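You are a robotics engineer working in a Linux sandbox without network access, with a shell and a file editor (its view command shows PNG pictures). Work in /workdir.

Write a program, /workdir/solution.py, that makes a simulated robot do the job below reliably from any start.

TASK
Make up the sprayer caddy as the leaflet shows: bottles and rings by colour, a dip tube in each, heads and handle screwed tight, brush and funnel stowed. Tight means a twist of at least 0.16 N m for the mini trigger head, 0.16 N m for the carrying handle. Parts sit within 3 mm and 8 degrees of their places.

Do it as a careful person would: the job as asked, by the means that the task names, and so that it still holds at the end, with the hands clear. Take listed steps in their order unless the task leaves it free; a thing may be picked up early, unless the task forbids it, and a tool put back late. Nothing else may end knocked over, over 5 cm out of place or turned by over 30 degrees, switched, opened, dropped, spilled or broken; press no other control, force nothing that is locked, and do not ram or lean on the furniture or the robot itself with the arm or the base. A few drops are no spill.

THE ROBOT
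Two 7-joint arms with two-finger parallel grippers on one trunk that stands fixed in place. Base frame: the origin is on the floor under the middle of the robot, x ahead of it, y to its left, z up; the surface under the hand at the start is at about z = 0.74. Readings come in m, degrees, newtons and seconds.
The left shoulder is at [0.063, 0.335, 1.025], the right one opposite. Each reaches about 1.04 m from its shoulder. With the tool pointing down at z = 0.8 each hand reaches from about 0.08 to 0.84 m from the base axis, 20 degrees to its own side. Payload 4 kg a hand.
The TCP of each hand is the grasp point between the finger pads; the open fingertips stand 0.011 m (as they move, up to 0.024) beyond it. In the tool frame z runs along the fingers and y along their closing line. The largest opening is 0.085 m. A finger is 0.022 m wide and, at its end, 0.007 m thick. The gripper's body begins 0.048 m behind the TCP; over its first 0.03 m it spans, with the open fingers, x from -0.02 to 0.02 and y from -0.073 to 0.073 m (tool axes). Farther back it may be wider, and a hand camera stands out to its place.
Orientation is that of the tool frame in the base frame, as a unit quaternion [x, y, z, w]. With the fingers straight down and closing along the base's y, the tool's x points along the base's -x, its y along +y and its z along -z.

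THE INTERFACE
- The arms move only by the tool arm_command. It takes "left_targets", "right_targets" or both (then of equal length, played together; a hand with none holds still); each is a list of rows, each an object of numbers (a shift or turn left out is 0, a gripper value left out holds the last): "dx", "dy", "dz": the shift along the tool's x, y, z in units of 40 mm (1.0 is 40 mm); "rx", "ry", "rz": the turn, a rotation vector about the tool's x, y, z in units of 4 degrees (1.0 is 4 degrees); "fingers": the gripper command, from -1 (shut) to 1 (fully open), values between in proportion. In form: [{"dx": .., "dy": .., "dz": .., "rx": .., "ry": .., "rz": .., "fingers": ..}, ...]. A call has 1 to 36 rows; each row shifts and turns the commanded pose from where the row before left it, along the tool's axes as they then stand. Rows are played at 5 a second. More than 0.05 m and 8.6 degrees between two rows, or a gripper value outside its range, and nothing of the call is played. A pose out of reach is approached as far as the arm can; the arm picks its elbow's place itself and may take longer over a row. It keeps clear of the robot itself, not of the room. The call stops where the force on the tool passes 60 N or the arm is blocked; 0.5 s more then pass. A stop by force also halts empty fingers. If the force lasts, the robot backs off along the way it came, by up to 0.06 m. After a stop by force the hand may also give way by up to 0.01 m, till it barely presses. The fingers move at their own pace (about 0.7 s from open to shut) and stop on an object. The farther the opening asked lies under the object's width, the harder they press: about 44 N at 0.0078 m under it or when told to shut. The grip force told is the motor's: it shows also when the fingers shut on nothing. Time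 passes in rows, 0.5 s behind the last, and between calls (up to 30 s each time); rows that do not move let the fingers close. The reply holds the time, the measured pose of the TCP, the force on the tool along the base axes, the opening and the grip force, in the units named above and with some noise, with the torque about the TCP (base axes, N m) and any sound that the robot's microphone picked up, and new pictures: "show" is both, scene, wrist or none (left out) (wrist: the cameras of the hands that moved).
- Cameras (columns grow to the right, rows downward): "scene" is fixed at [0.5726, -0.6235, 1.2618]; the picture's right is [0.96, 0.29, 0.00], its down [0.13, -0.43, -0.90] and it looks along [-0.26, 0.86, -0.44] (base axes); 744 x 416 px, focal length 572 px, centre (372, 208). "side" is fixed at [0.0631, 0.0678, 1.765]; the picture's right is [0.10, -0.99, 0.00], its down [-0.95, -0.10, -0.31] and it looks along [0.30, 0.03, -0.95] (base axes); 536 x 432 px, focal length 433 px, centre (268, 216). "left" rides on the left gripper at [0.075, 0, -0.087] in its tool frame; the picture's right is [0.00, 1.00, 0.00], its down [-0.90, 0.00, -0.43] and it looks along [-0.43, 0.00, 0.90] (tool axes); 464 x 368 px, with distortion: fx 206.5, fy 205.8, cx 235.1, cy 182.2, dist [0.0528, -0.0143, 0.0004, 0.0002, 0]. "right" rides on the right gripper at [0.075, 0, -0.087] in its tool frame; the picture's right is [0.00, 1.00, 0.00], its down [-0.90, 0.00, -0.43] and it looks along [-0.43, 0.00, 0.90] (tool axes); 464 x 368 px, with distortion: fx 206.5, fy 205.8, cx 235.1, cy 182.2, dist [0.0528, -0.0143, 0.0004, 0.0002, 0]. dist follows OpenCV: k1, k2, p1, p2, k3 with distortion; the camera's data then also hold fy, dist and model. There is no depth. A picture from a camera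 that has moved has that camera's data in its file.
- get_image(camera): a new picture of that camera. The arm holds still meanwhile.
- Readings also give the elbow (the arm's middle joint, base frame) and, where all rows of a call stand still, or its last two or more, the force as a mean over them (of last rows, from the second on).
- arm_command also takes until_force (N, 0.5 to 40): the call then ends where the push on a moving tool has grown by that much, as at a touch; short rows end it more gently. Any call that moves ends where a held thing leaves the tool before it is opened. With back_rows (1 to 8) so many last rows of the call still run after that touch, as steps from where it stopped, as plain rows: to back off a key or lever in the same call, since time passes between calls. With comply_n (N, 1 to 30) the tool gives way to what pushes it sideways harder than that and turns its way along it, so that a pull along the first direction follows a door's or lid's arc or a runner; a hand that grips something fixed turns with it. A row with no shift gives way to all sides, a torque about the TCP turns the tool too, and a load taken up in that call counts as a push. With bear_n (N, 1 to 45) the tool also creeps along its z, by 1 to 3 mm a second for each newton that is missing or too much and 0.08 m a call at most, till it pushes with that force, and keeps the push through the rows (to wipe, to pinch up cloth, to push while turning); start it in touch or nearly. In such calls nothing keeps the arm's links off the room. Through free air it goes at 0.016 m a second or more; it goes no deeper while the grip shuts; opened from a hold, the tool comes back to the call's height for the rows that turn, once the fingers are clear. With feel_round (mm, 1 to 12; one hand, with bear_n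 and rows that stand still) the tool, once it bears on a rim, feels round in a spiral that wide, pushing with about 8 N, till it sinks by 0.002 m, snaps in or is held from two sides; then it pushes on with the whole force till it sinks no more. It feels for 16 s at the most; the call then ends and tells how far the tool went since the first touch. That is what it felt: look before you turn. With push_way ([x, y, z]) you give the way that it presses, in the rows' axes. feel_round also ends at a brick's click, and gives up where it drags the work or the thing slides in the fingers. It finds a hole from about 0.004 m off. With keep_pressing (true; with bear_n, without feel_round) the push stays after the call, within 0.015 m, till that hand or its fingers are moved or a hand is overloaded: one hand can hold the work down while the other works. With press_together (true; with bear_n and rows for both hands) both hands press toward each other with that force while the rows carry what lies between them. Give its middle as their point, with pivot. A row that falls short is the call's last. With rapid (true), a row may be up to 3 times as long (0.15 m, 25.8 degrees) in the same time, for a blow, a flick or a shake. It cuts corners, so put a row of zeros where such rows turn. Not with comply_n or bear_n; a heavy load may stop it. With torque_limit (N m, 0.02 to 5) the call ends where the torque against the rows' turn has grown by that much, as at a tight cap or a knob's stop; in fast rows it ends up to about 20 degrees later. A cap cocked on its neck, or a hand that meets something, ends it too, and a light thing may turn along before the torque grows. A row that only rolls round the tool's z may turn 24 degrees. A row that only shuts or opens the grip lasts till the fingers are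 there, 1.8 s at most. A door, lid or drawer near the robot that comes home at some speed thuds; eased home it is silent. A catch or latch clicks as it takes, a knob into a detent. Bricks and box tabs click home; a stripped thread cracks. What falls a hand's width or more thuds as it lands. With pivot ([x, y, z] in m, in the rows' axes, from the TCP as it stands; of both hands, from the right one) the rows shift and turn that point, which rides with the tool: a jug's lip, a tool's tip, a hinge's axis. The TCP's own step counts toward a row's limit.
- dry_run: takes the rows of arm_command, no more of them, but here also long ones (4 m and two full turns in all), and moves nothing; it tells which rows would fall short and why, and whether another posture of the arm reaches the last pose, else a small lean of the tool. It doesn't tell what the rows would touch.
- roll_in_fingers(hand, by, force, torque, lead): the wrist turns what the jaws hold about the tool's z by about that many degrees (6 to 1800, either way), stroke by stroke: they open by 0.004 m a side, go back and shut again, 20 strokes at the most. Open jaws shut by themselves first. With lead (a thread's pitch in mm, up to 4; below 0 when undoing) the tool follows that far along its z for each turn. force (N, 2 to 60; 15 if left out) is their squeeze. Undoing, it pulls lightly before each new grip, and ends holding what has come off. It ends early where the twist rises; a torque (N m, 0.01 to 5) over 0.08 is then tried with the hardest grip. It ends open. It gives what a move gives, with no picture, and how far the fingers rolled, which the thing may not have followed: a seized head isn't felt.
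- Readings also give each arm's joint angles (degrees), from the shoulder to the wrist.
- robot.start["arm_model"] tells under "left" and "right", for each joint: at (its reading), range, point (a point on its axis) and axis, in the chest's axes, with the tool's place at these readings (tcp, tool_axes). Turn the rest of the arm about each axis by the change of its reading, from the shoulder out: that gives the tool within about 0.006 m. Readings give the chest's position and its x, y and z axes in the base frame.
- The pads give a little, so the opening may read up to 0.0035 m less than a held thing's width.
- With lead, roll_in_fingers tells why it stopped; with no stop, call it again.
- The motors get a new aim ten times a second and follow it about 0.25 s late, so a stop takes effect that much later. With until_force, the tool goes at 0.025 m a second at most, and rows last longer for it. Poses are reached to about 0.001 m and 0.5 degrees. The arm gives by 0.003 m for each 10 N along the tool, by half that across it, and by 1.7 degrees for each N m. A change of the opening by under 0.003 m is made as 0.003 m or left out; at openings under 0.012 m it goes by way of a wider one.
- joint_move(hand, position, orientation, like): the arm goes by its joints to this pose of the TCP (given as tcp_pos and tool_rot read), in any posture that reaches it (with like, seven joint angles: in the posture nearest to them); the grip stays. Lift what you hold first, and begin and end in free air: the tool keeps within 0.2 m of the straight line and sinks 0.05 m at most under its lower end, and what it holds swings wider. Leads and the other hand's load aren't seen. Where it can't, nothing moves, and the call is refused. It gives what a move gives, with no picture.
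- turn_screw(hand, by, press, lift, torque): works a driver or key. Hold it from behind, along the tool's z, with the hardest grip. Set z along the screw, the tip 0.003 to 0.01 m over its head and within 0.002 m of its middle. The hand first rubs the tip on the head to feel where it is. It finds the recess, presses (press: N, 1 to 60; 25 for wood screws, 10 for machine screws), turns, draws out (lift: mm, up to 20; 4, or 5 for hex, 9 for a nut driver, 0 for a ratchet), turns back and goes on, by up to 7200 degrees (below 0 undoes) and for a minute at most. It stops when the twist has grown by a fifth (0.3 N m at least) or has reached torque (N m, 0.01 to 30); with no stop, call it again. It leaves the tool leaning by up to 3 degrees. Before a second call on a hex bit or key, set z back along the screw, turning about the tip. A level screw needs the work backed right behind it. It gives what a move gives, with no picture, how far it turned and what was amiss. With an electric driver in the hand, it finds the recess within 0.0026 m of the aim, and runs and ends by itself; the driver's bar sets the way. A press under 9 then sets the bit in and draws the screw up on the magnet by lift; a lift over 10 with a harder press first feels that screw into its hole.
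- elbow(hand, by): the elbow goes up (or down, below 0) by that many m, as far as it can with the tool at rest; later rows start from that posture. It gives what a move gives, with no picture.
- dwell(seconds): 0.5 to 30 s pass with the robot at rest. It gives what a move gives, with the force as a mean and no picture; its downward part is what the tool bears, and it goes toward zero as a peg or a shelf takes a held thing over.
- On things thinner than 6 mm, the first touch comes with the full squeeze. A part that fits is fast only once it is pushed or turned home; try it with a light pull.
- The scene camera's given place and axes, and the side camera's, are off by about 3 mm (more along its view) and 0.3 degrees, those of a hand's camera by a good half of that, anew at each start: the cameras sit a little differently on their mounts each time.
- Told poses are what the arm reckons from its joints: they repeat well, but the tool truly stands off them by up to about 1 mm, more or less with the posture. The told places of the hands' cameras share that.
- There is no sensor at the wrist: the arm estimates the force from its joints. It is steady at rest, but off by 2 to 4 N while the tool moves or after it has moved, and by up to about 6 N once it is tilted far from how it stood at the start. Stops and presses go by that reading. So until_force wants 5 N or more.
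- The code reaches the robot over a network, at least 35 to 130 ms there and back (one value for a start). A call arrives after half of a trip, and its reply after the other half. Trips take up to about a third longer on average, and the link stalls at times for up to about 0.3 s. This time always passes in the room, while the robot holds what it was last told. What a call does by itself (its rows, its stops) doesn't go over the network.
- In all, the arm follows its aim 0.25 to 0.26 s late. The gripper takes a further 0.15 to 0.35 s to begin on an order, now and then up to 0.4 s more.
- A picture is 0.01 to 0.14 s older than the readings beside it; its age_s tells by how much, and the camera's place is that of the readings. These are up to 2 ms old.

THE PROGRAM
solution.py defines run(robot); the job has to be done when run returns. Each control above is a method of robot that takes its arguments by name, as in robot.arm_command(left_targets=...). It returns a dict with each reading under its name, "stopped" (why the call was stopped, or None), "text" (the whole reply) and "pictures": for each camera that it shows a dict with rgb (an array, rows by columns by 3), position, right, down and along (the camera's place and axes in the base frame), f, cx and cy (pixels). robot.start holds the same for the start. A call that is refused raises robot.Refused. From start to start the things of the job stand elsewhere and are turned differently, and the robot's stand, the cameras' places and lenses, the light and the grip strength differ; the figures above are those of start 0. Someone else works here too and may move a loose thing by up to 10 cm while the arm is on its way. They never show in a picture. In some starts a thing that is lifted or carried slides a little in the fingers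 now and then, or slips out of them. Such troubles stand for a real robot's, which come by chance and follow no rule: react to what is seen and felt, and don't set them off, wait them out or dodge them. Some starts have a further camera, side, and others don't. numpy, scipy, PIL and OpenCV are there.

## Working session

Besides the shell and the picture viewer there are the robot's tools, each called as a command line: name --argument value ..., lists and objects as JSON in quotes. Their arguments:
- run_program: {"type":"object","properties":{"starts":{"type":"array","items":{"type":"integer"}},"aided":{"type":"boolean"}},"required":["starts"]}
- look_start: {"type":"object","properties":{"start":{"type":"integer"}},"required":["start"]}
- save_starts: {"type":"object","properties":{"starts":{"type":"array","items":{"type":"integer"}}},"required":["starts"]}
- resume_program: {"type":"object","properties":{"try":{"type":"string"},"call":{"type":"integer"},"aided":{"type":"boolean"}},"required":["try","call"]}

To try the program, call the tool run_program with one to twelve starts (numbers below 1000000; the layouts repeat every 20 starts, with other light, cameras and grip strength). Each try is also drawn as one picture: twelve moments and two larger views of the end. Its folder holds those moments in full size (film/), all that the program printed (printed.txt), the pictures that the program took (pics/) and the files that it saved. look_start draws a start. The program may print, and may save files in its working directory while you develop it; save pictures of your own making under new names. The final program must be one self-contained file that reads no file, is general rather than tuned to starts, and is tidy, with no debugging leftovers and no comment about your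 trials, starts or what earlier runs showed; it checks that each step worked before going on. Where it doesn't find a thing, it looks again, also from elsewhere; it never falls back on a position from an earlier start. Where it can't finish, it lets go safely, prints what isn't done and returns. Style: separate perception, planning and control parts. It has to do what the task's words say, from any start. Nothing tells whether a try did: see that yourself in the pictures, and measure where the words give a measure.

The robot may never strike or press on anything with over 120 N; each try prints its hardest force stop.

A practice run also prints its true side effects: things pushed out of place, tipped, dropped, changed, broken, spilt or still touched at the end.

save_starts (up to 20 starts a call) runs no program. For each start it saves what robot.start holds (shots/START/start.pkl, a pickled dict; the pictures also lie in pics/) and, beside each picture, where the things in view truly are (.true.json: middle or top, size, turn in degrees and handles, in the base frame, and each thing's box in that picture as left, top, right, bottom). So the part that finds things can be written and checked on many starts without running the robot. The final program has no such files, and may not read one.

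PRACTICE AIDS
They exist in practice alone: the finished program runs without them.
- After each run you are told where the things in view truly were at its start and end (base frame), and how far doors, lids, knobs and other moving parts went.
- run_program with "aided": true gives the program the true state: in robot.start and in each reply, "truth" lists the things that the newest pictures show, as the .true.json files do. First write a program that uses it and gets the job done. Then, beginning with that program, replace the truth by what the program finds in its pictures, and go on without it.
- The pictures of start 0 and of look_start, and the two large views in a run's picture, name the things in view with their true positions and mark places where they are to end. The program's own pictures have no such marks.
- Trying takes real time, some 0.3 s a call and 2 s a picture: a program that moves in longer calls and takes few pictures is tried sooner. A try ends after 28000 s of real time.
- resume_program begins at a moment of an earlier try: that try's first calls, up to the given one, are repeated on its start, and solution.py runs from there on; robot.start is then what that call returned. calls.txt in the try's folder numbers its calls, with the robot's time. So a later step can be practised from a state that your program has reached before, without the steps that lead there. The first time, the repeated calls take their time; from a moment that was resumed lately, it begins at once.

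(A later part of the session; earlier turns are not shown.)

```bash
cd /workdir; cat src/b2_parts.py src/f1_body.py dev/h.py
```

```text
POCKETS = dict(green=(50, -50), yellow=(-50, -50), red=(50, 50), blue=(-50, 50))     # in the caddy, mm
BRUSH_HOLE, FUNNEL_HOLE = (0, 66), (0, -64)
PEGS = (-94.5, -31.5, 31.5, 94.5)                                                     # along the peg board, mm
RACK_PLACES = dict(funnel=[(0, 0, 8)], brush=[(50, 0, 8)], tube=[(x, 0, 10) for x in (90, 126, 162, 198)])


def disc(radius, height, tone=None, at=(0, 0)):
    return Solid(lathe((radius, height - 0.1), (radius, height + 0.1)) + [*at, 0], tone)


def caddy_shape(_):
    top = (34.8, 35.0)
    marks = [disc(6.4, 34.9, "dark", BRUSH_HOLE), disc(5, 34.9, "dark", FUNNEL_HOLE)]
    for colour, (x, y) in POCKETS.items():
        marks += [Solid(box((x - 21.7, x + 21.7), (y - 21.7, y + 21.7), top), "dark"),
                  Solid(box(np.sign(x) * np.array([75, 84.1]), (y - 20, y + 20), top), colour),
                  Solid(box((x - 20, x + 20), np.sign(y) * np.array([75, 84.1]), top), colour)]
    return Shape([Solid(slab(88, 88, 12, 0, 34.9)), Solid(lathe((3.8, 35), (3.8, 53.5), sides=12))], marks, 9)


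def bottle_shape(colour):
    body = np.vstack([slab(19.5, 19.5, 4.5, 0), slab(21, 21, 5, 1.5, 72), lathe((15.3, 77.6))])
    return Shape([Solid(body, "milky"), Solid(lathe((9.7, 77.6), (9.7, 101)), "milky")],
                 [Solid(slab(21.15, 21.15, 5, 35, 66), colour), disc(7.5, 101)], 8)


def ring_shape(colour):
    return Shape([Solid(lathe((16, 0), (16, 9), sides=32), colour)], [disc(10.8, 0), disc(10.8, 9)], 3.5)


def tube_shape(_):
    return Shape([Solid(lathe((6, 86), (5.8, 97), (5, 98)), "white"), Solid(lathe((9.6, 84.9), (9.6, 86.3)), "white"),
                  Solid(lathe((6.1, 72), (6.5, 77), (6.5, 84.9)), "white"),
                  Solid(lathe((2.1, 10), (2.1, 72), sides=12), "white"),
                  Solid(lathe((2.6, 0), (4.1, 3), (4.1, 10), sides=16), "blue")], spacing=3.5)


def brush_shape(_):
    return Shape([Solid(lathe((5.9, 0), (5.9, 64)), "teal"), Solid(lathe((7.5, 64), (7.5, 100)))],
                 [disc(7.3, 100, "white")], 4.5)


def funnel_shape(_):
    return Shape([Solid(lathe((4.2, 0), (4.3, 32.4), sides=16), "orange"),
                  Solid(lathe((4.3, 32.4), (22, 54.7), (22, 64), sides=32), "orange")], [disc(20.6, 64, "orange")])


def head_shape(_):
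    """The collar's opening is at the origin; the nozzle points along x."""
    body = mirrored((-10.4, 6.5, 28.6), (-12.3, 6.5, 36.8), (-5.3, 6.5, 43.1), (24.5, 6.1, 41.5), (24.5, 6.1, 36.4),
                    (11.5, 6.5, 30))
    nozzle = lathe((5.2, 25), (5.2, 33.5), (4.2, 34.5), sides=16)[:, ::-1] + [0, 0, 38.6]
    trigger = mirrored((17.7, 4.6, 28.2), (24.1, 4.6, 31.5), (30, 4.6, 9.3), (26.4, 4.6, 9.3))
    return Shape([Solid(lathe((13.5, 0), (13.5, 13)), "white"), Solid(lathe((12.1, 13), (12.1, 25.5)), "white"),
                  Solid(rounded(body, 2.7), "white"), Solid(nozzle, "black"), Solid(trigger, "black")],
                 [disc(10.5, 0)], 4.5)


def handle_shape(_):
    """The foot is at the origin; the bar lies along x."""
    return Shape([Solid(lathe((19, 0), (19, 5), sides=32), "black"), Solid(lathe((9.5, 5), (7, 30)), "black"),
                  Solid(lathe((7, 30), (7, 134)), "black"),
                  Solid(rounded(box((-27.8, 27.8), (-3.9, 3.9), (137, 145.8)), 4.2), "black")], [disc(4.5, 0)], 6)


def rack_shape(_):
    wide = (-25, 25)
    blocks = [box((-26.5, 222), (-35, 35), (0, 8)), box((-26.5, 69.5), wide, (8, 30.5)),
              box((69.5, 222), wide, (85, 94.6)), box((69.5, 77), wide, (8, 85)), box((214.5, 222), wide, (8, 85))]
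    return Shape([Solid(block, "wood") for block in blocks], spacing=14)


def board_shape(_):
    pegs = [Solid(lathe((8.7, 10), (8.7, 20), sides=16) + [x, 0, 0], "wood") for x in PEGS]
    return Shape([Solid(box((-119.5, 119.5), (-25, 25), (0, 10)), "wood")] + pegs, spacing=10)


def leaflet_shape(_):
    """The middle of the lower edge is at the origin; the card leans back along x."""
    def patch(corners, proud, tone):
        flat = np.array([(depth, across, up) for across, up in corners for depth in (-proud, 2)], float)
        return Solid(flat @ turn(Y, 27).T + [0, 0, 2], tone)

    prints = [[(-94, 12), (-163, 12), (-163, 81), (-94, 81)], [(39, 28), (18, 84), (-8, 86), (-33, 50), (-12, 12)],
              [(169, 205), (143, 244), (88, 231), (114, 186)]]
    return Shape([patch(itertools.product((-200, 200), (0, 298)), 0, "pale")],
                 [patch(corners, 0.2, "print") for corners in prints], 20)


def neighbours_shape(_):
    """Room that is left to the next work place, in the rack's frame."""
    return Shape([Solid(box((60, 450), (-300, -70), (0, 125))), Solid(box((330, 600), (-500, -170), (0, 300)))])


def unseen_shape(_):
    """Room that is kept clear of until the table has been looked at."""
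    return Shape([Solid(box((200, 700), (-500, 700), (0, 125))), Solid(box((700, 1000), (-500, 700), (0, 300)))])


@dataclass(frozen=True)
class Kind:
    build: callable
    turns: int          # how many turns about its z axis leave it looking the same; 0 for a round thing
    ups: tuple          # its own directions that point up in the ways it comes to rest
    steady: int = 1     # how many of these, from the first on, are fit for setting it down


KINDS = dict(
    unseen=Kind(unseen_shape, 1, (Z,)),
    neighbours=Kind(neighbours_shape, 1, (Z,)),
    caddy=Kind(caddy_shape, 1, (Z,)),
    rack=Kind(rack_shape, 1, (Z,)),
    board=Kind(board_shape, 2, (Z,)),
    leaflet=Kind(leaflet_shape, 1, (Z,)),
    bottle=Kind(bottle_shape, 4, (Z, X), 2),
    ring=Kind(ring_shape, 0, (Z,)),
    tube=Kind(tube_shape, 0, (unit([1, 0, 0.07]),)),
    brush=Kind(brush_shape, 0, (unit([1, 0, 0.025]), Z, -Z)),
    funnel=Kind(funnel_shape, 0, (unit([1, 0, 0.32]), -Z, Z, unit([1, 0, 0.8]), unit([1, 0, 2])), 2),
    handle=Kind(handle_shape, 2, (Z, unit([0, 1, -0.08])), 2),
    head=Kind(head_shape, 1, (Z, unit([0, 1, -0.1]), unit([0, -1, -0.1]), *spread_directions(28)), 3))


@lru_cache(maxsize=None)
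def shape_of(kind, colour=None):
    return KINDS[kind].build(colour)


def make(kind, place, colour=None):
    return Thing(kind, shape_of(kind, colour), place, colour)


@lru_cache(maxsize=1)
def made_up_shape(parts):
    """The caddy with parts in it, each given by its kind, colour, place and spin. Only the colour codes keep their tones."""
    solids, marks = [], []
    for kind, colour, place, spin in (("caddy", None, (0, 0, 0), 0), *parts):
        shape = shape_of(kind, colour)
        for face in shape.faces:
            corners = carry(pose(place, turn(Z, spin)), face.corners) / MM
            (solids if face in shape.solids else marks).append(Solid(corners, face.tone if colour or kind == "caddy" else None))
    return Shape(solids, marks, 9)


@dataclass(frozen=True)
class Fit:
    """How a kind of part goes into its place."""
    height: float           # of its origin over that of the bottle or caddy, when it has been set in
    depth: float            # how far it goes in from the mouth
    slack: float = 6 * MM   # nothing can hold it up this near to the end of that way
    thread: float = 0.0     # how much farther a thread draws it down
    winding: float = 0.0    # and the angle that this takes
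    slide: float = 0.0      # the last of the way, which it slides by itself where a hand has no room
    taps: int = 7           # how often it may be tried at the mouth before its seat in the fingers is in doubt


ON_BOTTLE = ("ring", "tube", "head")
FITS = dict(bottle=Fit(6 * MM, 29 * MM), ring=Fit(78 * MM, 23 * MM, taps=3), tube=Fit(16.6 * MM, 84.5 * MM, taps=5),
            head=Fit(96 * MM, 19 * MM, 4.4 * MM, 6 * MM, 720, taps=13), handle=Fit(41.5 * MM, 14 * MM, 7 * MM, 3.75 * MM, 1080),
            funnel=Fit(6 * MM, 29 * MM, slide=10 * MM), brush=Fit(6 * MM, 29 * MM, slide=12 * MM))


@dataclass(eq=False)
class Slot:
    """A place in the made-up caddy."""
    kind: str
    pocket: str = None
    part: Thing = None      # what has been put there
    spin: float = 0.0       # the part's turn against the caddy
    wound: float = 0.0      # how far it has been turned along its thread
    done: bool = False
    failures: float = 0.0

    @property
    def fit(self):
        return FITS[self.kind]

    @property
    def colour(self):
        return self.pocket if self.kind in ("bottle", "ring") else None

    @property
    def height(self):
        return self.fit.height + FITS["bottle"].height * (self.kind in ON_BOTTLE)

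    @property
    def sunk(self):
        """How far the thread has drawn the part down."""
        return self.fit.thread and self.fit.thread * min(1.0, round(self.wound / self.fit.winding, 1))

    @property
    def spot(self):
        return np.array(POCKETS.get(self.pocket) or dict(brush=BRUSH_HOLE, funnel=FUNNEL_HOLE).get(self.kind, (0, 0))) * MM

    @property
    def name(self):
        return f"{self.kind} at the {self.pocket} pocket" if self.pocket else self.kind


# The hand, in its tool frame.

WIDEST = 0.085
CAMERA = pose([0.075, 0, -0.0874], turn(Y, -25.45) @ turn(Z, 90))


def fingertip(opening):
    """How far the fingertips stand beyond the TCP; they swing forward as the fingers close."""
    return np.sqrt(0.0575 ** 2 - (opening / 2 - 0.0057) ** 2) - 0.033


@lru_cache(maxsize=8)
def pads_shape(opening):
    """The finger ends as the hand's own camera sees them."""
    tip, inner = fingertip(opening) / MM, opening / MM / 2 + 0.8
    arc = [(6.2 + 5.2 * np.cos(a), tip - 5.2 + 5.2 * np.sin(a)) for a in np.radians([0, 30, 60, 90])]
    outline = [(side * x, z) for side in (1, -1) for x, z in [(11.4, tip - 37.8)] + arc]
    rubber, plate = (np.array([(x, inner + y, z) for x, z in outline for y in ys]) for ys in ((0, 0.9), (0.9, 6)))
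    back = np.array([(x, inner + y, tip - z) for x in (-8.2, 8.2) for y, z in ((6, 7), (12.1, 11), (12.1, 37.8), (6, 37.8))])
    return Shape([Solid(points * [1, side, 1], tone) for side in (1, -1)
                  for points, tone in ((rubber, "dark"), (plate, None), (back, "dark"))])


@lru_cache(maxsize=24)
def hand_shape(opening, whole=True):
    """Fingers, links and palm; the whole hand also has the camera, its fittings, the wrist and a margin round the links."""
    tip, inner = fingertip(opening) / MM, opening / MM / 2
    crank = 0.8 * (1 - opening / WIDEST)
    knee = (30.6 + 31.5 * np.cos(crank) + 4.1 * np.sin(crank), -83.5 + 31.5 * np.sin(crank) - 4.1 * np.cos(crank))

    def link(start, end, radius, half):
        return np.vstack([lathe((radius, -half), (radius, half), sides=8)[:, [2, 0, 1]] + [0, *joint]
                          for joint in (start, end)])

    knuckle, heel = (inner + 8, tip - 44.5), (inner + 25.5, tip - 51)
    finger = [box((-11, 11), (inner, inner + 7.2), (tip - 37.5, tip)),
              np.vstack([box((-8, 8), [inner + 7.2], (tip - 44, tip - 6.5)), box((-8, 8), [inner + 13], (tip - 44, tip - 11))]),
              link(knuckle, heel, 7, 13.5), link(heel, knee, *((9, 13.5) if whole else (7, 7))),
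              link((30.6, -83.5), knee, *((10, 13.5) if whole else (8, 8))),
              link((13.2, -77.5), knuckle, 6, 19.5)]
    blocks = [points * [1, side, 1] for points in finger for side in (1, -1)]
    blocks.append(np.vstack([box((-18, 18), (-20, 20), [-48]), box((-30, 30), (-42, 42), (-75, -100))]))
    if whole:
        blocks += [lathe((41, -100), (47, -160), (47, -290), sides=12), box((-57, -30), (-16, 16), (-83, -127)),
                   mirrored((66, 14, -92), (84, 14, -83), (98, 14, -110), (81, 14, -121), (40, 8, -125)),
                   box((40, 92), (-46, 46), (-150, -185))]
    return Shape([Solid(points, "black") for points in blocks])


# ======================================================================================
# Control: the robot's calls
# ======================================================================================

class Trouble(Exception):
    """A step did not go as planned."""


class Body:
    """The robot's arms, grippers and cameras, with their latest readings."""

    ROW = dict(dx=0.04, dy=0.04, dz=0.04, rx=4.0, ry=4.0, rz=4.0)     # the units of a row
    GIVE = 0.33 * MM                                                   # of the arm along the tool, for each newton

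    def __init__(self, robot):
        self.robot, self.readings = robot, robot.start
        self.arms = {hand: Arm(robot.start["arm_model"][hand], robot.start) for hand in HANDS}
        self.mounts = {hand: np.eye(4) for hand in HANDS}
        self.aims = {hand: self.tool(hand) for hand in HANDS}
        self.table_colours = {}

    def tool(self, hand):
        return pose(self.readings[f"{hand}_tcp_pos"], Rotation.from_quat(self.readings[f"{hand}_tool_rot"]).as_matrix())

    def joints(self, hand):
        return np.array(self.readings[f"{hand}_joint angles"])

    def opening(self, hand):
        return min(self.readings[f"{hand}_opening"], WIDEST)

    def twist(self, hand):
        """The torque that works against a tightening turn."""
        return self.readings[f"{hand}_torque"][2]

    def push(self, hand):
        return self.readings[f"{hand}_force"][2]

    def holds(self, hand):
        return self.readings[f"{hand}_grasp_force"] > 6 and self.opening(hand) > 0.7 * MM

    def command(self, hand, rows, **options):
        """Plays rows of any number; False if something stopped them."""
        for first in range(0, len(rows), 36):
            self.readings = self.robot.arm_command(**{f"{hand}_targets": rows[first:first + 36]}, **options)
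            if self.readings["stopped"]:
                return False
        return True

    def track(self, hand, goal, pressing=False):
        """Keeps track of the commanded pose, from which the next rows count. The arm stands a little off it."""
        tool = self.tool(hand)
        if pressing:
            self.aims[hand] = pose([*goal[:2, 3], tool[2, 3] - self.GIVE * self.push(hand)],
                                   turn(Z, heading(tool[:3, 0]) - heading(goal[:3, 0])) @ goal[:3, :3])
        elif self.readings["stopped"] or gap(goal, tool) > 1.5 * MM or turn_between(goal, tool) > 1:
            self.aims[hand] = tool
        else:
            self.aims[hand] = blend(goal, tool, 0.3)

    def play(self, hand, poses, still=0, **options):
        """Moves the tool through poses, one row each, and then waits for some rows."""
        rows, poses = [], [self.aims[hand], *poses]
        for A, B in zip(poses, poses[1:]):
            step = invert(A) @ B
            amounts = [*step[:3, 3], *np.degrees(rotation_vector(step[:3, :3]))]
            rows.append({name: float(amount / size) for (name, size), amount in zip(self.ROW.items(), amounts)})
        arrived = self.command(hand, rows + [dict(dx=0.0)] * still, **options)
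        self.track(hand, poses[-1], "bear_n" in options)
        return arrived

    def move(self, hand, *stops, step=0.045, **options):
        """Moves the tool in straight lines through the stops."""
        poses = [T for A, B in zip([self.aims[hand], *stops], stops) for T in line(A, B, step)]
        return self.play(hand, poses, **options)

    def move_joints(self, hand, leg):
        goal = leg.poses[-1]
        try:
            self.readings = self.robot.joint_move(hand=hand, position=goal[:3, 3].tolist(), like=leg.joints.tolist(),
                                                  orientation=Rotation.from_matrix(goal[:3, :3]).as_quat().tolist())
        except self.robot.Refused:
            return self.move(hand, *leg.poses)
        self.track(hand, goal)
        return not self.readings["stopped"]

    def grip(self, hand, opening):
        self.command(hand, [dict(fingers=float(np.clip(2 * opening / WIDEST - 1, -1, 1)))])

    def rest(self, hand):
        self.play(hand, [], still=2)

    def relax(self, hand):
        """Ends a push or a twist."""
        self.move(hand, self.tool(hand))

    def view(self, camera, picture):
        view = View(picture, self.mounts.get(camera, np.eye(4)), camera if camera in HANDS else None,
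                    {hand: self.tool(hand) for hand in HANDS}, {hand: self.opening(hand) for hand in HANDS},
                    self.table_colours.get(camera))
        self.table_colours[camera] = view.table_colour
        return view

    def look(self, camera):
        return self.view(camera, self.robot.get_image(camera=camera)["pictures"][camera])

    def calibrate(self, hand, views):
        """Corrects the hand camera's place, also in the views that are given."""
        error = mount_error(views)
        self.mounts[hand] = self.mounts[hand] @ error
        return error
# ---- development harness ----
import sys,time,pickle,os,traceback,builtins,resource
np.set_printoptions(precision=4,suppress=True,linewidth=200,legacy='1.25')
exec(open('/workdir/dev/cfg.py').read())
D=dict(calls=0,pics=0,t=0,job=None,truth=[],n=0); LOG=open('log.txt','w',buffering=1); VIEWS=open('views.pkl','wb'); T0=time.time()
def log(*a): builtins.print(f"{D['t']:.0f}s c{D['calls']} u{time.process_time():.0f}",*a,file=LOG)
SHORT=[]
class Abort(BaseException): pass
def print(*a):
    e=sys.exc_info()[1]
    if e and not isinstance(e,(Trouble,Moved)): log(traceback.format_exc()); SHORT.append(traceback.format_exc()[-500:])
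    log('PRINT',*a); SHORT.append(f"{D['t']:.0f}s "+' '.join(map(str,a))[:150])
    if len(SHORT)>=globals().get('MAXT',99): raise Abort()
class Proxy:
    def __init__(s,r): s.r=r; s.start=r.start; s.Refused=r.Refused
    def __getattr__(s,n):
        def f(**k):
            try: r=getattr(s.r,n)(**k)
            except s.Refused as e: log('REFUSED',n,str(e)[:200]); raise
            finally: D['calls']+=1
            D['t']=r.get('time_s',D['t'])
            if r.get('truth'): t=r['truth']; D['truth']=t['things'] if isinstance(t,dict) else t
            if n=='get_image': D['pics']+=1
            else:
                h=k.get('hand') or ('left' if 'left_targets' in k else 'right'); rows=k.get(h+'_targets',[])
                extra=[l[:160] for l in r['text'].split('\n') if not l.startswith(('left_','right_','chest','time_s')) and not any(w in l for w in('joints allow','stops so far','hardest press of'))]
                log('   .',n[:5],h[0],len(rows),{a:b for a,b in k.items() if a in('until_force','bear_n','torque_limit')} or '',np.array(r[h+'_tcp_pos']),'F',r[h+'_force'],'Mz',r[h+'_torque'][2],'w',r[h+'_opening'],r[h+'_grasp_force'],'q',np.round(r[h+'_joint angles']).astype(int),*extra)
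            return r
        return f
def dump_things(): return [(t.kind,t.pose.copy(),t.colour,t.hand) for t in D['job'].scene.things]
def picture(tag,view,things,others):
    os.makedirs('ov',exist_ok=True); t=things[0]; c=carry(view.placed(t),t.shape.centre); u,d=view.project(c); r=max(28,min(200,1.5*t.shape.radius*view.focal[0]/max(d,.03))); k=300/(2*r)
    im=cv2.warpAffine(view.rgb,np.array([[k,0,150-k*u[0]],[0,k,150-k*u[1]]]),(300,300),flags=cv2.INTER_CUBIC)
    for t in things:
        for p in visible_edges(view,t,others,step=max(1.5,5/k))[1]: cv2.circle(im,tuple(np.round(((p-u)*k+150)*16).astype(int)),12,(255,0,255),-1,cv2.LINE_AA,4)
    D['n']+=1; cv2.putText(im,f"{D['n']} {tag}",(3,14),0,.45,(255,255,0),1); cv2.imwrite(f"ov/{D['n']:03d}.jpg",im[...,::-1]); return f"ov{D['n']}"
def wrap_method(cls,name,after=None,before=None):
    f=getattr(cls,name)
    def g(self,*a,**k):
        b=before(self,*a,**k) if before else None
        r=f(self,*a,**k)
        if after: after(self,r,b,*a,**k)
        return r
    setattr(cls,name,g)
def dp(A,B): return f"d{((B[:3,3]-A[:3,3])*1000).round(1)} r{np.degrees(rotation_vector(B[:3,:3]@A[:3,:3].T)).round(1)}"
def terr(thing,P):
    c=carry(P,thing.shape.centre); k=[t for t in D['truth'] if thing.kind in t['name'] and (not thing.colour or thing.colour in t['name'])]
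    k=min(k,key=lambda t:np.linalg.norm(np.array(t['centre'])-c),default=None)
    return '' if k is None or np.linalg.norm(k['centre']-c)>.05 else f"truth-est {((k['centre']-c)*1000).round(1)} tilt {k.get('tilt')}"
def sg(s): return f"m{s.match:.2f} s{s.support:.2f}"
def _view(self,r,b,camera,pic):
    r.index=D['pics']; pickle.dump((r.index,camera,{k:v for k,v in pic.items() if k!='rgb'},cv2.imencode('.png',r.rgb)[1],self.mounts.get(camera,np.eye(4)),r.tools,r.openings,r.table_colour,dump_things() if D['job'] else []),VIEWS); VIEWS.flush()
wrap_method(Body,'view',_view)
wrap_method(Body,'calibrate',lambda s,r,b,h,v:log('calib',h,(r[:3,3]*1000).round(2)))
_search=search
def search(views,known,thing,*a,**k):
    r=_search(views,known,thing,*a,**k); v=min(views,key=lambda v:np.linalg.norm(v.project(r.thing.centre)[0]-[232,150])+1e3*(v.hand is None))
    log('search',r.thing.name,sg(r),r.credible,r.thing.centre,f'tilt {angle_between(r.thing.pose[:3,2],Z):.0f}',terr(r.thing,r.thing.pose),picture('find '+sg(r),v,[r.thing],known)); return r
_examine=examine
def examine(*a,**k): D['last']=r=_examine(*a,**k); return r
_polish=polish
def polish(*a,**k): D['last']=r=_polish(*a,**k); return r
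wrap_method(Scene,'recheck',lambda s,r,b,t,v,near:log(' recheck',t.name,r,sg(D['last']),dp(b,t.pose),terr(t,t.pose),f'v{v[-1].index}',picture('re '+sg(D['last']),v[-1],[t],s.things) if (not r or t is D.get('target')) else ''),lambda s,t,v,near:t.pose.copy())
wrap_method(Scene,'measure_load',lambda s,r,b,t,v,h:log(' load',t.name,sg(r),dp(b[0],r.thing.pose),(t.pose[:3,3]*1000).round(1),terr(t,v.placed(t)),f'v{v.index}','SLID'*(h.pose is not b[0]),f'px{v.shift(t.at(b[1],t.hand),t):.1f}',picture('load '+sg(r),v,[r.thing],s.others(t))),lambda s,t,v,h:(h.pose,t.pose.copy()))
wrap_method(Scene,'measure_offered',lambda s,r,b,t,v:log(' offered',t.name,sg(r),dp(t.pose,r.thing.pose),f'v{v[-1].index}',picture('offer '+sg(r),v[-1],[r.thing],s.others(t))))
wrap_method(Scene,'aim',lambda s,r,b,slot,v:log(' aim',r[:3,3],dp(s.seat(slot),r),v and picture('aim',v[-1],[x.part for x in s.slots[::-1] if x.pocket==slot.pocket and x.part and slot.kind in ON_BOTTLE] or [s.one('caddy')],s.things)))
wrap_method(Scene,'inspect',lambda s,r,b,slot,v:log(' inspect',slot.name,r,sg(D['last']),dp(slot.part.pose,D['last'].thing.pose),terr(slot.part,slot.part.pose),f'v{v[-1].index}',picture('insp '+sg(D['last']),v[-1],[D['last'].thing],s.others(slot.part))))
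wrap_method(Hands,'put_away',None,lambda s,p:log('PUTAWAY',p.name))
wrap_method(Hands,'retighten',None,lambda s,slot:log('RETIGHTEN',slot.name))
def sd(st): return f"{st.hand} tilt {angle_between(st.tool[:3,2],-Z):.0f} w{st.grasp.width/MM:.0f} at {st.tool[:3,3]} cost {st.cost:.2f} open {st.opening:.3f} rise {st.rise:.3f}"
wrap_method(Hands,'take',None,lambda s,p,st,lr:(D.update(target=p),log('TAKE',p.name,sd(st),lr)))
wrap_method(Hands,'hand_over',None,lambda s,p,m:log('HANDOVER',p.name,m.taker,m.place[:3,3],f'{m.cost:.2f}'))
wrap_method(Hands,'set_down',None,lambda s,p,st:log('SETDOWN',p.name,sd(st)))
wrap_method(Hands,'fit',lambda s,r,b,p,slot,st:(log('DONE',slot.name),checkpoint()),lambda s,p,slot,st:log('FIT',slot.name,sd(st)))
wrap_method(Hands,'press_in',lambda s,r,b,p,slot,st:log(' in:',slot.kind,r,'calls',D['calls']-b,dp(st.tool,s.body.tool(st.hand)),'seat',st.place[:3,3]),lambda *a:D['calls'])
wrap_method(Hands,'tighten',lambda s,r,b,slot,*a:log(' tight',slot.kind,f'from {b:.0f} turned {b-slot.spin:.0f} spin {wrap(slot.spin):.0f}'),lambda s,slot,*a:slot.spin)
wrap_method(Hands,'wind',lambda s,r,b,slot,h,*a,**k:log(f'  wind {slot.wound:.1f} twist {s.body.twist(h)} w{s.body.opening(h)}'))
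wrap_method(Body,'track',None,lambda s,h,g,*a:log('    . off',((s.tool(h)[:3,3]-g[:3,3])*1000).round(1)) if gap(s.tool(h),g)>.0012 else 0)
wrap_method(Job,'hunt',lambda s,r,b,*a:log('HUNT',*a,s.wanted(*a)))
def checkpoint():
    j=D['job']; sc=j.scene; os.makedirs('cp',exist_ok=True)
    pickle.dump(dict(things=dump_things(),slots=[(sc.things.index(x.part) if x.part else None,x.spin,x.done) for x in sc.slots],wall=sc.bench.wall,edge=sc.bench.edge,mounts=j.body.mounts,colours=j.body.table_colours,start={k:v for k,v in D['start'].items() if k not in('pictures','truth')},calls=D['calls']),open(f"cp/{D['calls']}.pkl",'wb')); log('CHECKPOINT',D['calls'])
wrap_method(Job,'survey',lambda s,r,b:(log('SURVEYED wall',s.scene.bench,len(s.scene.things)),checkpoint()))
def run(robot):
    cv2.setNumThreads(1); p=Proxy(robot); D['start']=robot.start; cp=None
    if RESUME:
        cp=pickle.load(open(f'/workdir/runs/{RESUME[0]}/cp/{RESUME[1]}.pkl','rb')); D['start']=p.start=cp['start']; D['calls']=cp['calls']
    try:
        D['job']=j=Job(p)
        if cp:
            j.body.readings=robot.start; j.body.aims={h:j.body.tool(h) for h in HANDS}; sc=j.scene; sc.bench=Bench(cp['wall'],cp.get('edge')); sc.things=[make(k,P,c) for k,P,c,h in cp['things']]; j.body.mounts=cp['mounts']; j.body.table_colours=cp['colours']; j.survey=lambda:None
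            for x,(i,spin,done) in zip(sc.slots,cp['slots']): x.part=None if i is None else sc.things[i]; x.spin=spin; x.done=done; x.wound=x.fit.winding*done
        if 'ONLY0' in globals(): globals()['ONLY']=ONLY0(j)
        for x in j.scene.slots:
            if not ONLY(x): x.failures=99
        if 'setup' in globals(): setup(j)
        j.run()
    except Abort: pass
    except Exception: log(traceback.format_exc()); SHORT.append(traceback.format_exc()[-900:])
    builtins.print('\n'.join(SHORT[-14:]),f"\nsim {D['t']:.0f} cpu {time.process_time():.0f} real {time.time()-T0:.0f} calls {D['calls']} mem {resource.getrusage(0).ru_maxrss//1024}")
```

```bash
cd /workdir; cat src/c2_find.py src/e1_space.py
```

```text
# ======================================================================================
# Perception: finding things
# ======================================================================================

def table_profile(views, xs, ys):
    """Each view's log colours on a grid over the table top; NaN where the view does not show it."""
    points = box(xs, ys, [TABLE])
    grids = []
    for view in views:
        pixels, depth = view.project(points)
        colours = np.log(sample(cv2.GaussianBlur(view.rgb.astype(np.float32), (0, 0), 0.8), pixels) + 12)
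        colours[~view.covers(pixels, depth) | (sample(view.masked.astype(np.float32), pixels) > 0)] = np.nan
        grids.append(colours.reshape(len(xs), len(ys), 3))
    return np.array(grids)


def typical(samples):
    """For each row, the median of its valid samples, or 0 where there are too few."""
    return np.array([np.median(row[np.isfinite(row)]) if np.isfinite(row).sum() > 25 else 0.0 for row in samples])


def mount_error(views):
    """How a hand's camera sits off its told place, from where its pictures show the hand's own fingers."""
    first = views[0]
    fingers = Thing("fingers", pads_shape(first.openings[first.hand]), np.eye(4), hand=first.hand)
    fit_edges([Unknown(fingers, 2.0, 0.02, pivot=CAMERA[:3, 3])], views, blurs=(4, 3, 2, 1.3, 0.9, 0.7))
    camera = invert(first.tools[first.hand]) @ first.pose
    return invert(camera) @ invert(fingers.pose) @ camera


def find_wall(views):
    """The y of the wall on the left, from the dark line at its foot; None if no such line shows."""
    ys = np.arange(0.36, 0.76, 0.002)
    grids = table_profile(views, np.arange(0.3, 0.85, 0.005), ys).mean(axis=3)
    valleys = np.minimum(grids[..., 16:], grids[..., :-16]) - grids[..., 8:-8]
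    depths = typical(valleys.reshape(-1, len(ys) - 16).T)
    return ys[np.argmax(depths) + 8] if depths.max() > 0.025 else None


def find_edge(views):
    """The x of the table's near edge, from the change of colour there; None if no clear change shows."""
    xs = np.arange(0.212, 0.42, 0.002)
    grids = table_profile(views, xs, np.arange(-0.25, 0.42, 0.005))
    changes = np.linalg.norm(grids[:, 4:] - grids[:, :-4], axis=3)
    changes = typical(changes.swapaxes(0, 1).reshape(len(xs) - 4, -1))
    return xs[np.argmax(changes) + 2] if changes.max() > 0.25 else None


class Evidence:
    """What some views say for or against each tone, leaving out what known things account for."""

    def __init__(self, views, known):
        self.views, self.known = list(views), list(known)
        self._maps = {}

    def only(self, views):
        part = Evidence(views, self.known)
        part._maps = self._maps
        return part

    def map(self, view, tone):
        """From -1 (not that tone) to 1 for each pixel; 0 where the pixel tells nothing."""
        if (view, tone) not in self._maps:
            values = view.tone(tone).astype(np.float32) / 255
            values = values * 1.6 - 0.6 if tone == "white" else values * 2 - 1
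            alike = {"black", "dark"} if tone in ("black", "dark") else None if tone == "print" else {tone}
            backdrops = [thing for thing in self.known if thing.kind == "leaflet"]
            explained = view.silhouette(self.known, alike) | view.silhouette(backdrops)
            if tone == "orange":
                values[view.silhouette(self.known, {"wood"}) & (values < 0.9)] = -0.5
            values[explained] = np.minimum(values[explained], 0)
            values[view.masked] = 0
            self._maps[view, tone] = values
        return self._maps[view, tone]

    def layer(self, tone, height, xs, ys):
        """The views' mean evidence for a tone on a level grid."""
        points = box(xs, ys, [height])
        total, count = np.zeros(len(points), np.float32), np.zeros(len(points), np.float32)
        for view in self.views:
            pixels, depth = view.project(points)
            values = sample(self.map(view, tone), pixels) * view.covers(pixels, depth)
            total += values
            count += values != 0
        return ((total - 0.5) / (count + 0.5)).reshape(len(xs), len(ys))

    def match(self, thing, poses):
        """For each pose, how well the thing's tones meet the pictures (-1 to 1), and how much of it was seen."""
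        skin = thing.shape.skin
        total, seen = np.zeros((2, len(skin), len(poses)))
        for view in self.views:
            placed = view.tools[thing.hand] @ poses if thing.hand else poses
            R, t = placed[:, :3, :3], placed[:, :3, 3]
            sight = np.argmax((np.einsum("nji,nj->ni", R, view.eye - t) - thing.shape.centre) @ Shape.SIGHTS.T, axis=1)
            for k, (tone, (points, areas)) in enumerate(skin.items()):
                world = points @ R.transpose(0, 2, 1) + t[:, None]
                pixels, depth = view.project(world)
                share = areas[sight] * view.covers(pixels, depth)
                if not share.any():
                    continue
                if len(poses) == 1:
                    share[0] *= ~view.hidden(world[0], self.known)
                values = sample(self.map(view, tone), pixels)
                total[k] += np.sum(share * np.where(share > 0, values, np.maximum(values, 0)), axis=1)
                seen[k] += np.sum(np.maximum(share, 0) * np.where(values == 0, 0.3, 1), axis=1)
        return all_of(total / (seen + 0.2)) - 0.1 / (seen.mean(axis=0) + 0.2), seen.mean(axis=0)


def all_of(scores):
    """Joins the scores of several tones so that none of them may be missing."""
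    return 0.6 * np.mean(scores, axis=0) + 0.4 * np.min(scores, axis=0)


def resting_poses(thing, floor, askew):
    """Poses in which the thing rests on a floor or, if askew, leans at any angle, with its centre over the origin."""
    shape, turns, ups = thing.shape, KINDS[thing.kind].turns, KINDS[thing.kind].ups
    if askew:
        ups = spread_directions(20) if turns else [turn(Y, angle) @ Z for angle in range(0, 181, 20)]
    poses = []
    for up in ups:
        period = 360 if abs(up[2]) < 0.999 else 360 / turns if turns else 1
        step = np.clip(np.degrees(0.008 / shape.radius) * (1.7 if thing.kind == "head" or askew else 1), 3, 30)
        for yaw in np.arange(0, period, step):
            R = turn(Z, yaw) @ swing(up, Z)
            poses.append(pose([*-(R @ shape.centre)[:2], floor - (shape.corners @ R[2]).min()], R))
    return np.array(poses)


def propose(evidence, thing, poses, area, count):
    """Slides each pose over the area and returns the placings that the evidence favours most."""
    cell = np.clip(thing.shape.radius / 20, 4 * MM, 10 * MM)
    rim = int(1.1 * thing.shape.radius / cell) + 3
    xs, ys = (np.arange(low - rim * cell, high + rim * cell, cell) for low, high in area.T)
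    rows, columns = len(xs) - 2 * rim, len(ys) - 2 * rim
    layers, found = {}, []
    for T in poses:
        from_above = Shape.SIGHTS @ T[2, :3] > 0.75
        votes = np.zeros((len(thing.shape.skin), rows, columns), np.float32)
        for k, (tone, (points, areas)) in enumerate(thing.shape.skin.items()):
            weights = areas[from_above].mean(axis=0)
            count_here = 10 + 50 // len(votes)
            marks = (np.arange(count_here) + 0.5) * np.abs(weights).sum() / count_here
            chosen = np.searchsorted(np.cumsum(np.abs(weights)), marks)
            for point, inside in zip(carry(T, points[chosen]), weights[chosen] > 0):
                level = round(max(point[2], TABLE) / (2 * cell))
                if (tone, level) not in layers:
                    layer = evidence.layer(tone, level * 2 * cell, xs, ys)
                    layers[tone, level] = {True: layer, False: -np.maximum(layer, 0)}
                i, j = np.round(point[:2] / cell).astype(int) + rim
                votes[k] += layers[tone, level][inside][i:i + rows, j:j + columns]
            votes[k] /= max(1, np.sum(weights[chosen] > 0))
        votes = all_of(votes)
        peaks = np.argwhere((votes == cv2.dilate(votes, np.ones((7, 7), np.uint8))) & (votes > -0.9))
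        for i, j in peaks[np.argsort(-votes[tuple(peaks.T)])[:8]]:
            found.append((votes[i, j], shifted(T, [xs[i + rim], ys[j + rim], 0])))
    found.sort(key=lambda entry: -entry[0])
    return np.array([T for _, T in found[:count]]).reshape(-1, 4, 4)


def difference(thing, A, B):
    """How far the thing's surface moves, at most, between two poses; turns that cannot be seen do not count."""
    turns, shape = KINDS[thing.kind].turns, thing.shape
    if not turns:
        ends = np.array([[0, 0, shape.low[2]], [0, 0, shape.high[2]]])
        return np.linalg.norm(carry(A, ends) - carry(B, ends), axis=1).max()
    corners = box(*np.c_[shape.low, shape.high])
    return min(np.linalg.norm(carry(A, corners) - carry(B @ pose(rotation=turn(Z, 360 * k / turns)), corners), axis=1).max()
               for k in range(turns))


def distinct(thing, poses, apart, count):
    """The first poses that differ from all those before them."""
    kept = []
    for T in poses:
        if all(difference(thing, T, other) > apart for other in kept):
            kept.append(T)
            if len(kept) == count:
                break
    return np.array(kept).reshape(-1, 4, 4)


def jitter(thing, poses, shift, tilt, random):
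    """The poses, each moved at random and turned about the thing's centre."""
    spins = Rotation.from_rotvec(np.radians(tilt) * random.normal(size=(len(poses), 3))).as_matrix()
    centres = poses[:, :3, :3] @ thing.shape.centre + poses[:, :3, 3]
    moved = poses.copy()
    moved[:, :3, :3] = spins @ poses[:, :3, :3]
    moved[:, :3, 3] = centres - moved[:, :3, :3] @ thing.shape.centre + np.multiply(shift, MM) * random.normal(size=centres.shape)
    return moved


def climb(evidence, thing, poses, shift, tilt, rounds=6, tries=14):
    """Improves each pose's match by ever smaller random steps; the best come first."""
    random = np.random.default_rng(1)
    for scale in np.geomspace(1, 0.25, rounds):
        trials = jitter(thing, np.repeat(poses, tries, axis=0), scale * np.array(shift), scale * np.array(tilt), random)
        trials[::tries] = poses
        scores = evidence.match(thing, trials)[0]
        if not thing.hand:
            lowest = (trials[:, 2, :3] @ thing.shape.corners.T).min(axis=1) + trials[:, 2, 3]
            scores -= 40 * np.maximum(TABLE - 1 * MM - lowest, 0)
        scores = scores.reshape(-1, tries)
        poses = trials.reshape(-1, tries, 4, 4)[np.arange(len(poses)), scores.argmax(axis=1)]
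    return poses[np.argsort(-scores.max(axis=1))]


@dataclass
class Sighting:
    thing: Thing
    match: float = -1.0     # of its tones
    support: float = 0.0    # of its edges
    edges: int = 0          # how many points on its edges the views should show
    in_sight: bool = False  # whether they show enough of its place to tell

    @property
    def quality(self):
        return 0.4 * self.match + 0.6 * self.support

    @property
    def weight(self):
        """How much of the pictures it explains."""
        return (self.support - 0.35) * self.edges

    @property
    def credible(self):
        if not self.thing.hand and self.thing.lowest < TABLE - 12 * MM:
            return False
        return self.support >= (0.3 if self.thing.kind == "leaflet" else np.interp(self.match, [-0.25, 0.15], [0.52, 0.41]))


def examine(evidence, thing, shift, tilt, pivot=None, blurs=(3.0, 2.0, 1.3, 0.9, 0.7)):
    """Fits the thing's edges from where it is thought to be, and judges the result."""
    unknown = Unknown(thing, shift, tilt, pivot)
    fit_edges([unknown], evidence.views, evidence.known, blurs=blurs)
    match, seen = evidence.match(thing, thing.pose[None])
    return Sighting(thing, match[0], unknown.support * min(1, unknown.seen / 30), unknown.seen,
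                    unknown.seen >= 30 and seen[0] > 0.3)


def stands(thing):
    return thing.pose[2, 2] > 0.9999


def freedom(thing):
    """How far (mm) and about which axes (degrees) a resting thing may differ from a rough pose."""
    spread = min(12, np.degrees(0.005 / thing.shape.radius))
    if stands(thing):
        return (3, 3, 0.7), (0.01, 0.01, spread)
    return (3, 3, 3), (spread if thing.kind in ("head", "funnel") else spread / 2,) * 3


def polish(evidence, sighting, shift, tilt, tries=3):
    """Starts the fit anew from nearby poses, in case it stuck short of the best one."""
    random = np.random.default_rng(2)
    rolls = (0, 18, -18) if sighting.thing.kind == "head" else (0,)
    for k in range(len(rolls) + tries):
        thing = sighting.thing
        if k < len(rolls):
            T = thing.pose @ pose(rotation=turn(Z, rolls[k]))
        else:
            T = jitter(thing, thing.pose[None], shift, tilt, random)[0]
        sighting = max(sighting, examine(evidence, thing.at(T, thing.hand), shift, tilt), key=lambda option: option.quality)
    return sighting


def is_vacant(thing, poses, known):
    """For each pose, whether no known thing is there already."""
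    centres = poses[:, :3, :3] @ thing.shape.centre + poses[:, :3, 3]
    vacant = np.ones(len(poses), bool)
    for other in known if len(poses) else ():
        if not other.hand:
            vacant &= other.shape.distance(carry(invert(other.pose), centres)) > -2 * MM
            vacant &= (other.kind != thing.kind) | (np.linalg.norm(centres - other.centre, axis=1) > 15 * MM)
    return vacant


def search(views, known, thing, area, floors, guesses=(), askew=False):
    """The best sighting of a thing that rests on one of the floors in the area, or at one of the guessed poses."""
    kind, evidence = thing.kind, Evidence(views, known)
    count = 2 if askew or kind in ("leaflet", "rack", "board") else 1

    def around(T):
        return evidence.only(view for view in views if view.covers(*view.project(carry(T, thing.shape.centre)), border=-60))

    poses = np.vstack([resting_poses(thing, floor, askew) for floor in floors])
    if kind == "leaflet":
        poses = poses[poses[:, 0, 0] > 0.85]
    poses = propose(evidence, thing, poses, area, 600 * count)
    many = dict(head=6, funnel=2).get(kind, 1)
    poses = poses[is_vacant(thing, poses, known)]
    poses = poses[np.argsort(-evidence.match(thing, poses)[0])] if len(poses) else poses
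    poses = distinct(thing, poses[:200 * count], max(15 * MM, 0.2 * thing.shape.radius), 5 * many * count)
    poses = [climb(around(T), thing, T[None], *freedom(thing.at(T)))[0] for T in poses]
    poses.sort(key=lambda T: -around(T).match(thing, np.array([T, T]))[0][0])
    sightings = [examine(around(T), thing.at(T), *freedom(thing.at(T))) for T in poses[:(2 + many) * count] + list(guesses)]
    best = max(sightings, key=lambda sighting: (sighting.credible, sighting.quality), default=Sighting(thing))
    if best.in_sight:
        best = polish(around(best.thing.pose), best, *freedom(best.thing), tries=4 * (many > 1) * (1 + (best.support < 0.62)))
    return best
# ======================================================================================
# Planning: free space and routes through it
# ======================================================================================

HANDS = ("left", "right")
OTHER = dict(left="right", right="left")
FAR = 0.02              # more room than this makes no difference
FACING = turn(Z, 180) @ DOWN     # fingers down, with the last joint in the middle of its range
PARKED = {hand: pose([0.56, y, 1.42], turn(Y, -50) @ FACING) for hand, y in dict(left=0.345, right=-0.345).items()}
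OPEN_AIR = TABLE + 0.125         # nothing loose stands higher than this, apart from the caddy's own parts


def whole_hand(opening):
    return hand_shape(round(opening, 3))


def advanced(T, distance):
    """The tool pose moved along its own fingers."""
    return shifted(T, distance * T[:3, 2])


def line(A, B, step=0.045, degrees=7.5):
    """Poses from just after A up to B, no farther apart than the given steps."""
    count = int(max(1, np.ceil(gap(A, B) / step), np.ceil(turn_between(A, B) / degrees)))
    return [blend(A, B, (k + 1) / count) for k in range(count)]


def sideways(A, B):
    """How far a hand's outer parts swing between two poses, not counting straight up and down."""
    return np.linalg.norm(A[:2, 3] - B[:2, 3]) + 0.1 * np.radians(turn_between(A, B)) + 0.1 * abs(A[2, 3] - B[2, 3])


def separation(shape, T, things, limit=FAR):
    """How near a shape comes to the things; negative where it enters one."""
    if things:
        back = invert(T)
        distances = shape.distance(carry(back, [thing.centre for thing in things]))
        for distance, thing in zip(distances, things):
            if distance < thing.shape.radius + limit and limit > -2 * MM:
                relative = back @ thing.pose
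                limit = shape.nearest(carry(relative, thing.shape.probes), limit)
                limit = thing.shape.nearest(carry(invert(relative), shape.probes), limit)
    return limit


@dataclass
class Posture:
    """How an arm stands, and what its hand holds."""
    joints: np.ndarray
    tool: np.ndarray
    opening: float
    load: Thing = None

    def bodies(self):
        """The hand and its load as things in the base frame."""
        hand = Thing("gripper", whole_hand(self.opening), self.tool)
        return [hand] + ([self.load.at(self.tool @ self.load.pose)] if self.load else [])

    def lowest(self, tool):
        """The height of the lowest point of hand and load at a tool pose."""
        bodies = replace(self, tool=tool).bodies()
        return min(carry(body.pose, body.shape.corners)[:, 2].min() for body in bodies)


class Space:
    """The room as one arm meets it: table, wall, the robot's stand, things and the other arm."""

    STAND = 0.13        # the hands stay ahead of this x

    def __init__(self, arm, things, bench, other_balls):
        self.arm, self.things, self.bench, self.balls = arm, list(things), bench, other_balls

    def bounds(self, shape, poses):
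        """For each pose, the room to the table, the wall and the stand."""
        corners = shape.corners @ poses[..., :3, :3].swapaxes(-1, -2) + poses[..., None, :3, 3]
        low, high = [self.STAND, -np.inf, TABLE - 1.5 * MM], [np.inf, self.bench.wall - 4 * MM, np.inf]
        return np.minimum(corners - low, high - corners).min(axis=(-1, -2))

    def room(self, shape, T, also=()):
        to_arm = shape.distance(carry(invert(T), self.balls)).min() - Arm.GIRTH
        return separation(shape, T, self.things + list(also), min(FAR, self.bounds(shape, T), to_arm))

    def elbow_room(self, q):
        """For each posture, how near the arm's links come to anything."""
        balls = self.arm.balls(q)
        room = np.minimum(self.bench.wall - balls[..., 1], balls[..., 2] - TABLE)
        room = np.minimum(room, np.linalg.norm(balls[:, :, None] - self.balls, axis=3).min(axis=2) - Arm.GIRTH)
        for thing in self.things:
            near = np.linalg.norm(balls - thing.centre, axis=2) < thing.shape.radius + Arm.GIRTH + FAR
            room[near] = np.minimum(room[near], thing.shape.distance(carry(invert(thing.pose), balls[near])))
        return room.min(axis=1) - Arm.GIRTH

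    def carrying(self, T, opening, load):
        """The room round a hand and its load."""
        room = self.room(whole_hand(opening), T)
        return min(room, self.room(load.shape, T @ load.pose)) if load else room


@dataclass
class Leg:
    """A stretch of a route: tool poses to be passed in rows or, with joints, one move by the joints."""
    poses: list
    joints: np.ndarray = None


class Router:
    """Finds a way for a hand, with what it holds, from where it is to a goal."""

    MARGIN = 0.015

    def __init__(self, space, start, goal):
        self.space, self.arm, self.start, self.goal = space, space.arm, start, goal
        self.keep_over_table = start.load is not None       # so that a load that slips does not fall to the floor
        self.relaxed = self.arm.solve(goal)[0][0]
        self.ends = [(T, self._room(T)) for T in (start.tool, goal)]
        self.least_elbow_room = min(0.012, space.elbow_room([start.joints, self.relaxed]).min() - 2 * MM)
        self.least_margin = min(0, self.arm.margin(start.joints) - 1)

    def _room(self, T):
        return self.space.carrying(T, self.start.opening, self.start.load)

    def _clear(self, poses, postures):
        if (postures is None or self.arm.margin(postures).min() < self.least_margin
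                or self.space.elbow_room(postures).min() < self.least_elbow_room):
            return False
        for T in poses[::2] + poses[1::2]:
            needed = min([self.MARGIN] + [0.7 * room - 1.5 * MM + 0.15 * sideways(T, end) for end, room in self.ends])
            if self._room(T) < needed:
                return False
        return True

    def _over_table(self, poses):
        if not self.keep_over_table:
            return True
        xs = [carry(T, self.start.load.centre)[0] for T in poses]
        return min(xs) > min(self.space.bench.bears_from + 0.07, xs[0], xs[-1]) - 0.015

    def _by_rows(self, q, A, B):
        poses = line(A, B, 0.015, 6)
        postures = self.arm.follow(q, poses)
        return (Leg(line(A, B)), postures[-1]) if self._clear(poses, postures) else None

    def _by_joints(self, q, A, B):
        (end,), (margin,) = self.arm.solve(B)
        postures = np.linspace(q, end, 3 + int(max(np.abs(end - q).max() / 5, gap(A, B) / 0.02)))[1:]
        poses = list(self.arm.forward(postures)[0])
        sinks = min(T[2, 3] for T in poses) < min(A[2, 3], B[2, 3]) - 0.04
        if margin < 0 or sinks or not self._over_table([A, *poses]) or not self._clear(poses, postures):
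            return None
        return Leg(poses[:-1] + [B], end), end

    def _through(self, waypoints):
        """Straight up, across and straight down; the crossing goes by the joints where rows would twist the arm."""
        legs, q, stops = [], self.start.joints, [self.start.tool, *waypoints, self.goal]
        for k, (A, B) in enumerate(zip(stops, stops[1:])):
            crossing = 0 < k < len(stops) - 2
            if gap(A, B) < 1e-6 and turn_between(A, B) < 1e-3 and not crossing:
                continue
            found = self._by_rows(q, A, B)
            if crossing and (found is None or np.abs(found[1] - self.arm.solve(B)[0][0]).max() > 22):
                found = self._by_joints(q, A, B) if min(self._room(A), self._room(B)) >= self.MARGIN else None
            if found is None:
                return None
            legs.append(found[0])
            q = found[1]
        return legs

    def _raised(self, T, height):
        """The pose lifted until hand and load are above the height, and drawn in if that is out of reach."""
        rise = max(0.0, height - self.start.lowest(T))
        inward = unit(([0.42, self.arm.shoulder[1] / 2, 0] - T[:3, 3]) * [1, 1, 0])
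        options = np.array([shifted(T, rise * Z + pull * inward) for pull in (0, 0.03, 0.06, 0.1, 0.15)])
        good = (self.arm.solve(options)[1] > 2) & (self.space.bounds(whole_hand(self.start.opening), options) > self.MARGIN)
        return options[np.argmax(good)]

    def find(self):
        """The legs of a route, or None."""
        A, B = self.start.tool, self.goal
        for height in (0.0, 0.87, 0.91, 0.95, 1.0):
            legs = self._through([self._raised(A, height), self._raised(B, height)] if height else [A, B])
            if legs:
                return legs
        random = np.random.default_rng(0)
        for _ in range(24):
            height = random.uniform(0.88, 1.02)
            ends = self._raised(A, height), self._raised(B, height)
            share = random.uniform(0, 1)
            halfway = self.arm.forward((1 - share) * self.start.joints + share * self.relaxed)[0][0]
            place = [0.42, self.arm.shoulder[1] / 2, 1.08] + random.uniform(-1, 1, 3) * [0.08, 0.12, 0.06]
            legs = self._through([ends[0], pose(place, halfway[:3, :3]), ends[1]])
            if legs:
                return legs
        if self.keep_over_table:
            self.keep_over_table = False
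            return self.find()
        return None
```

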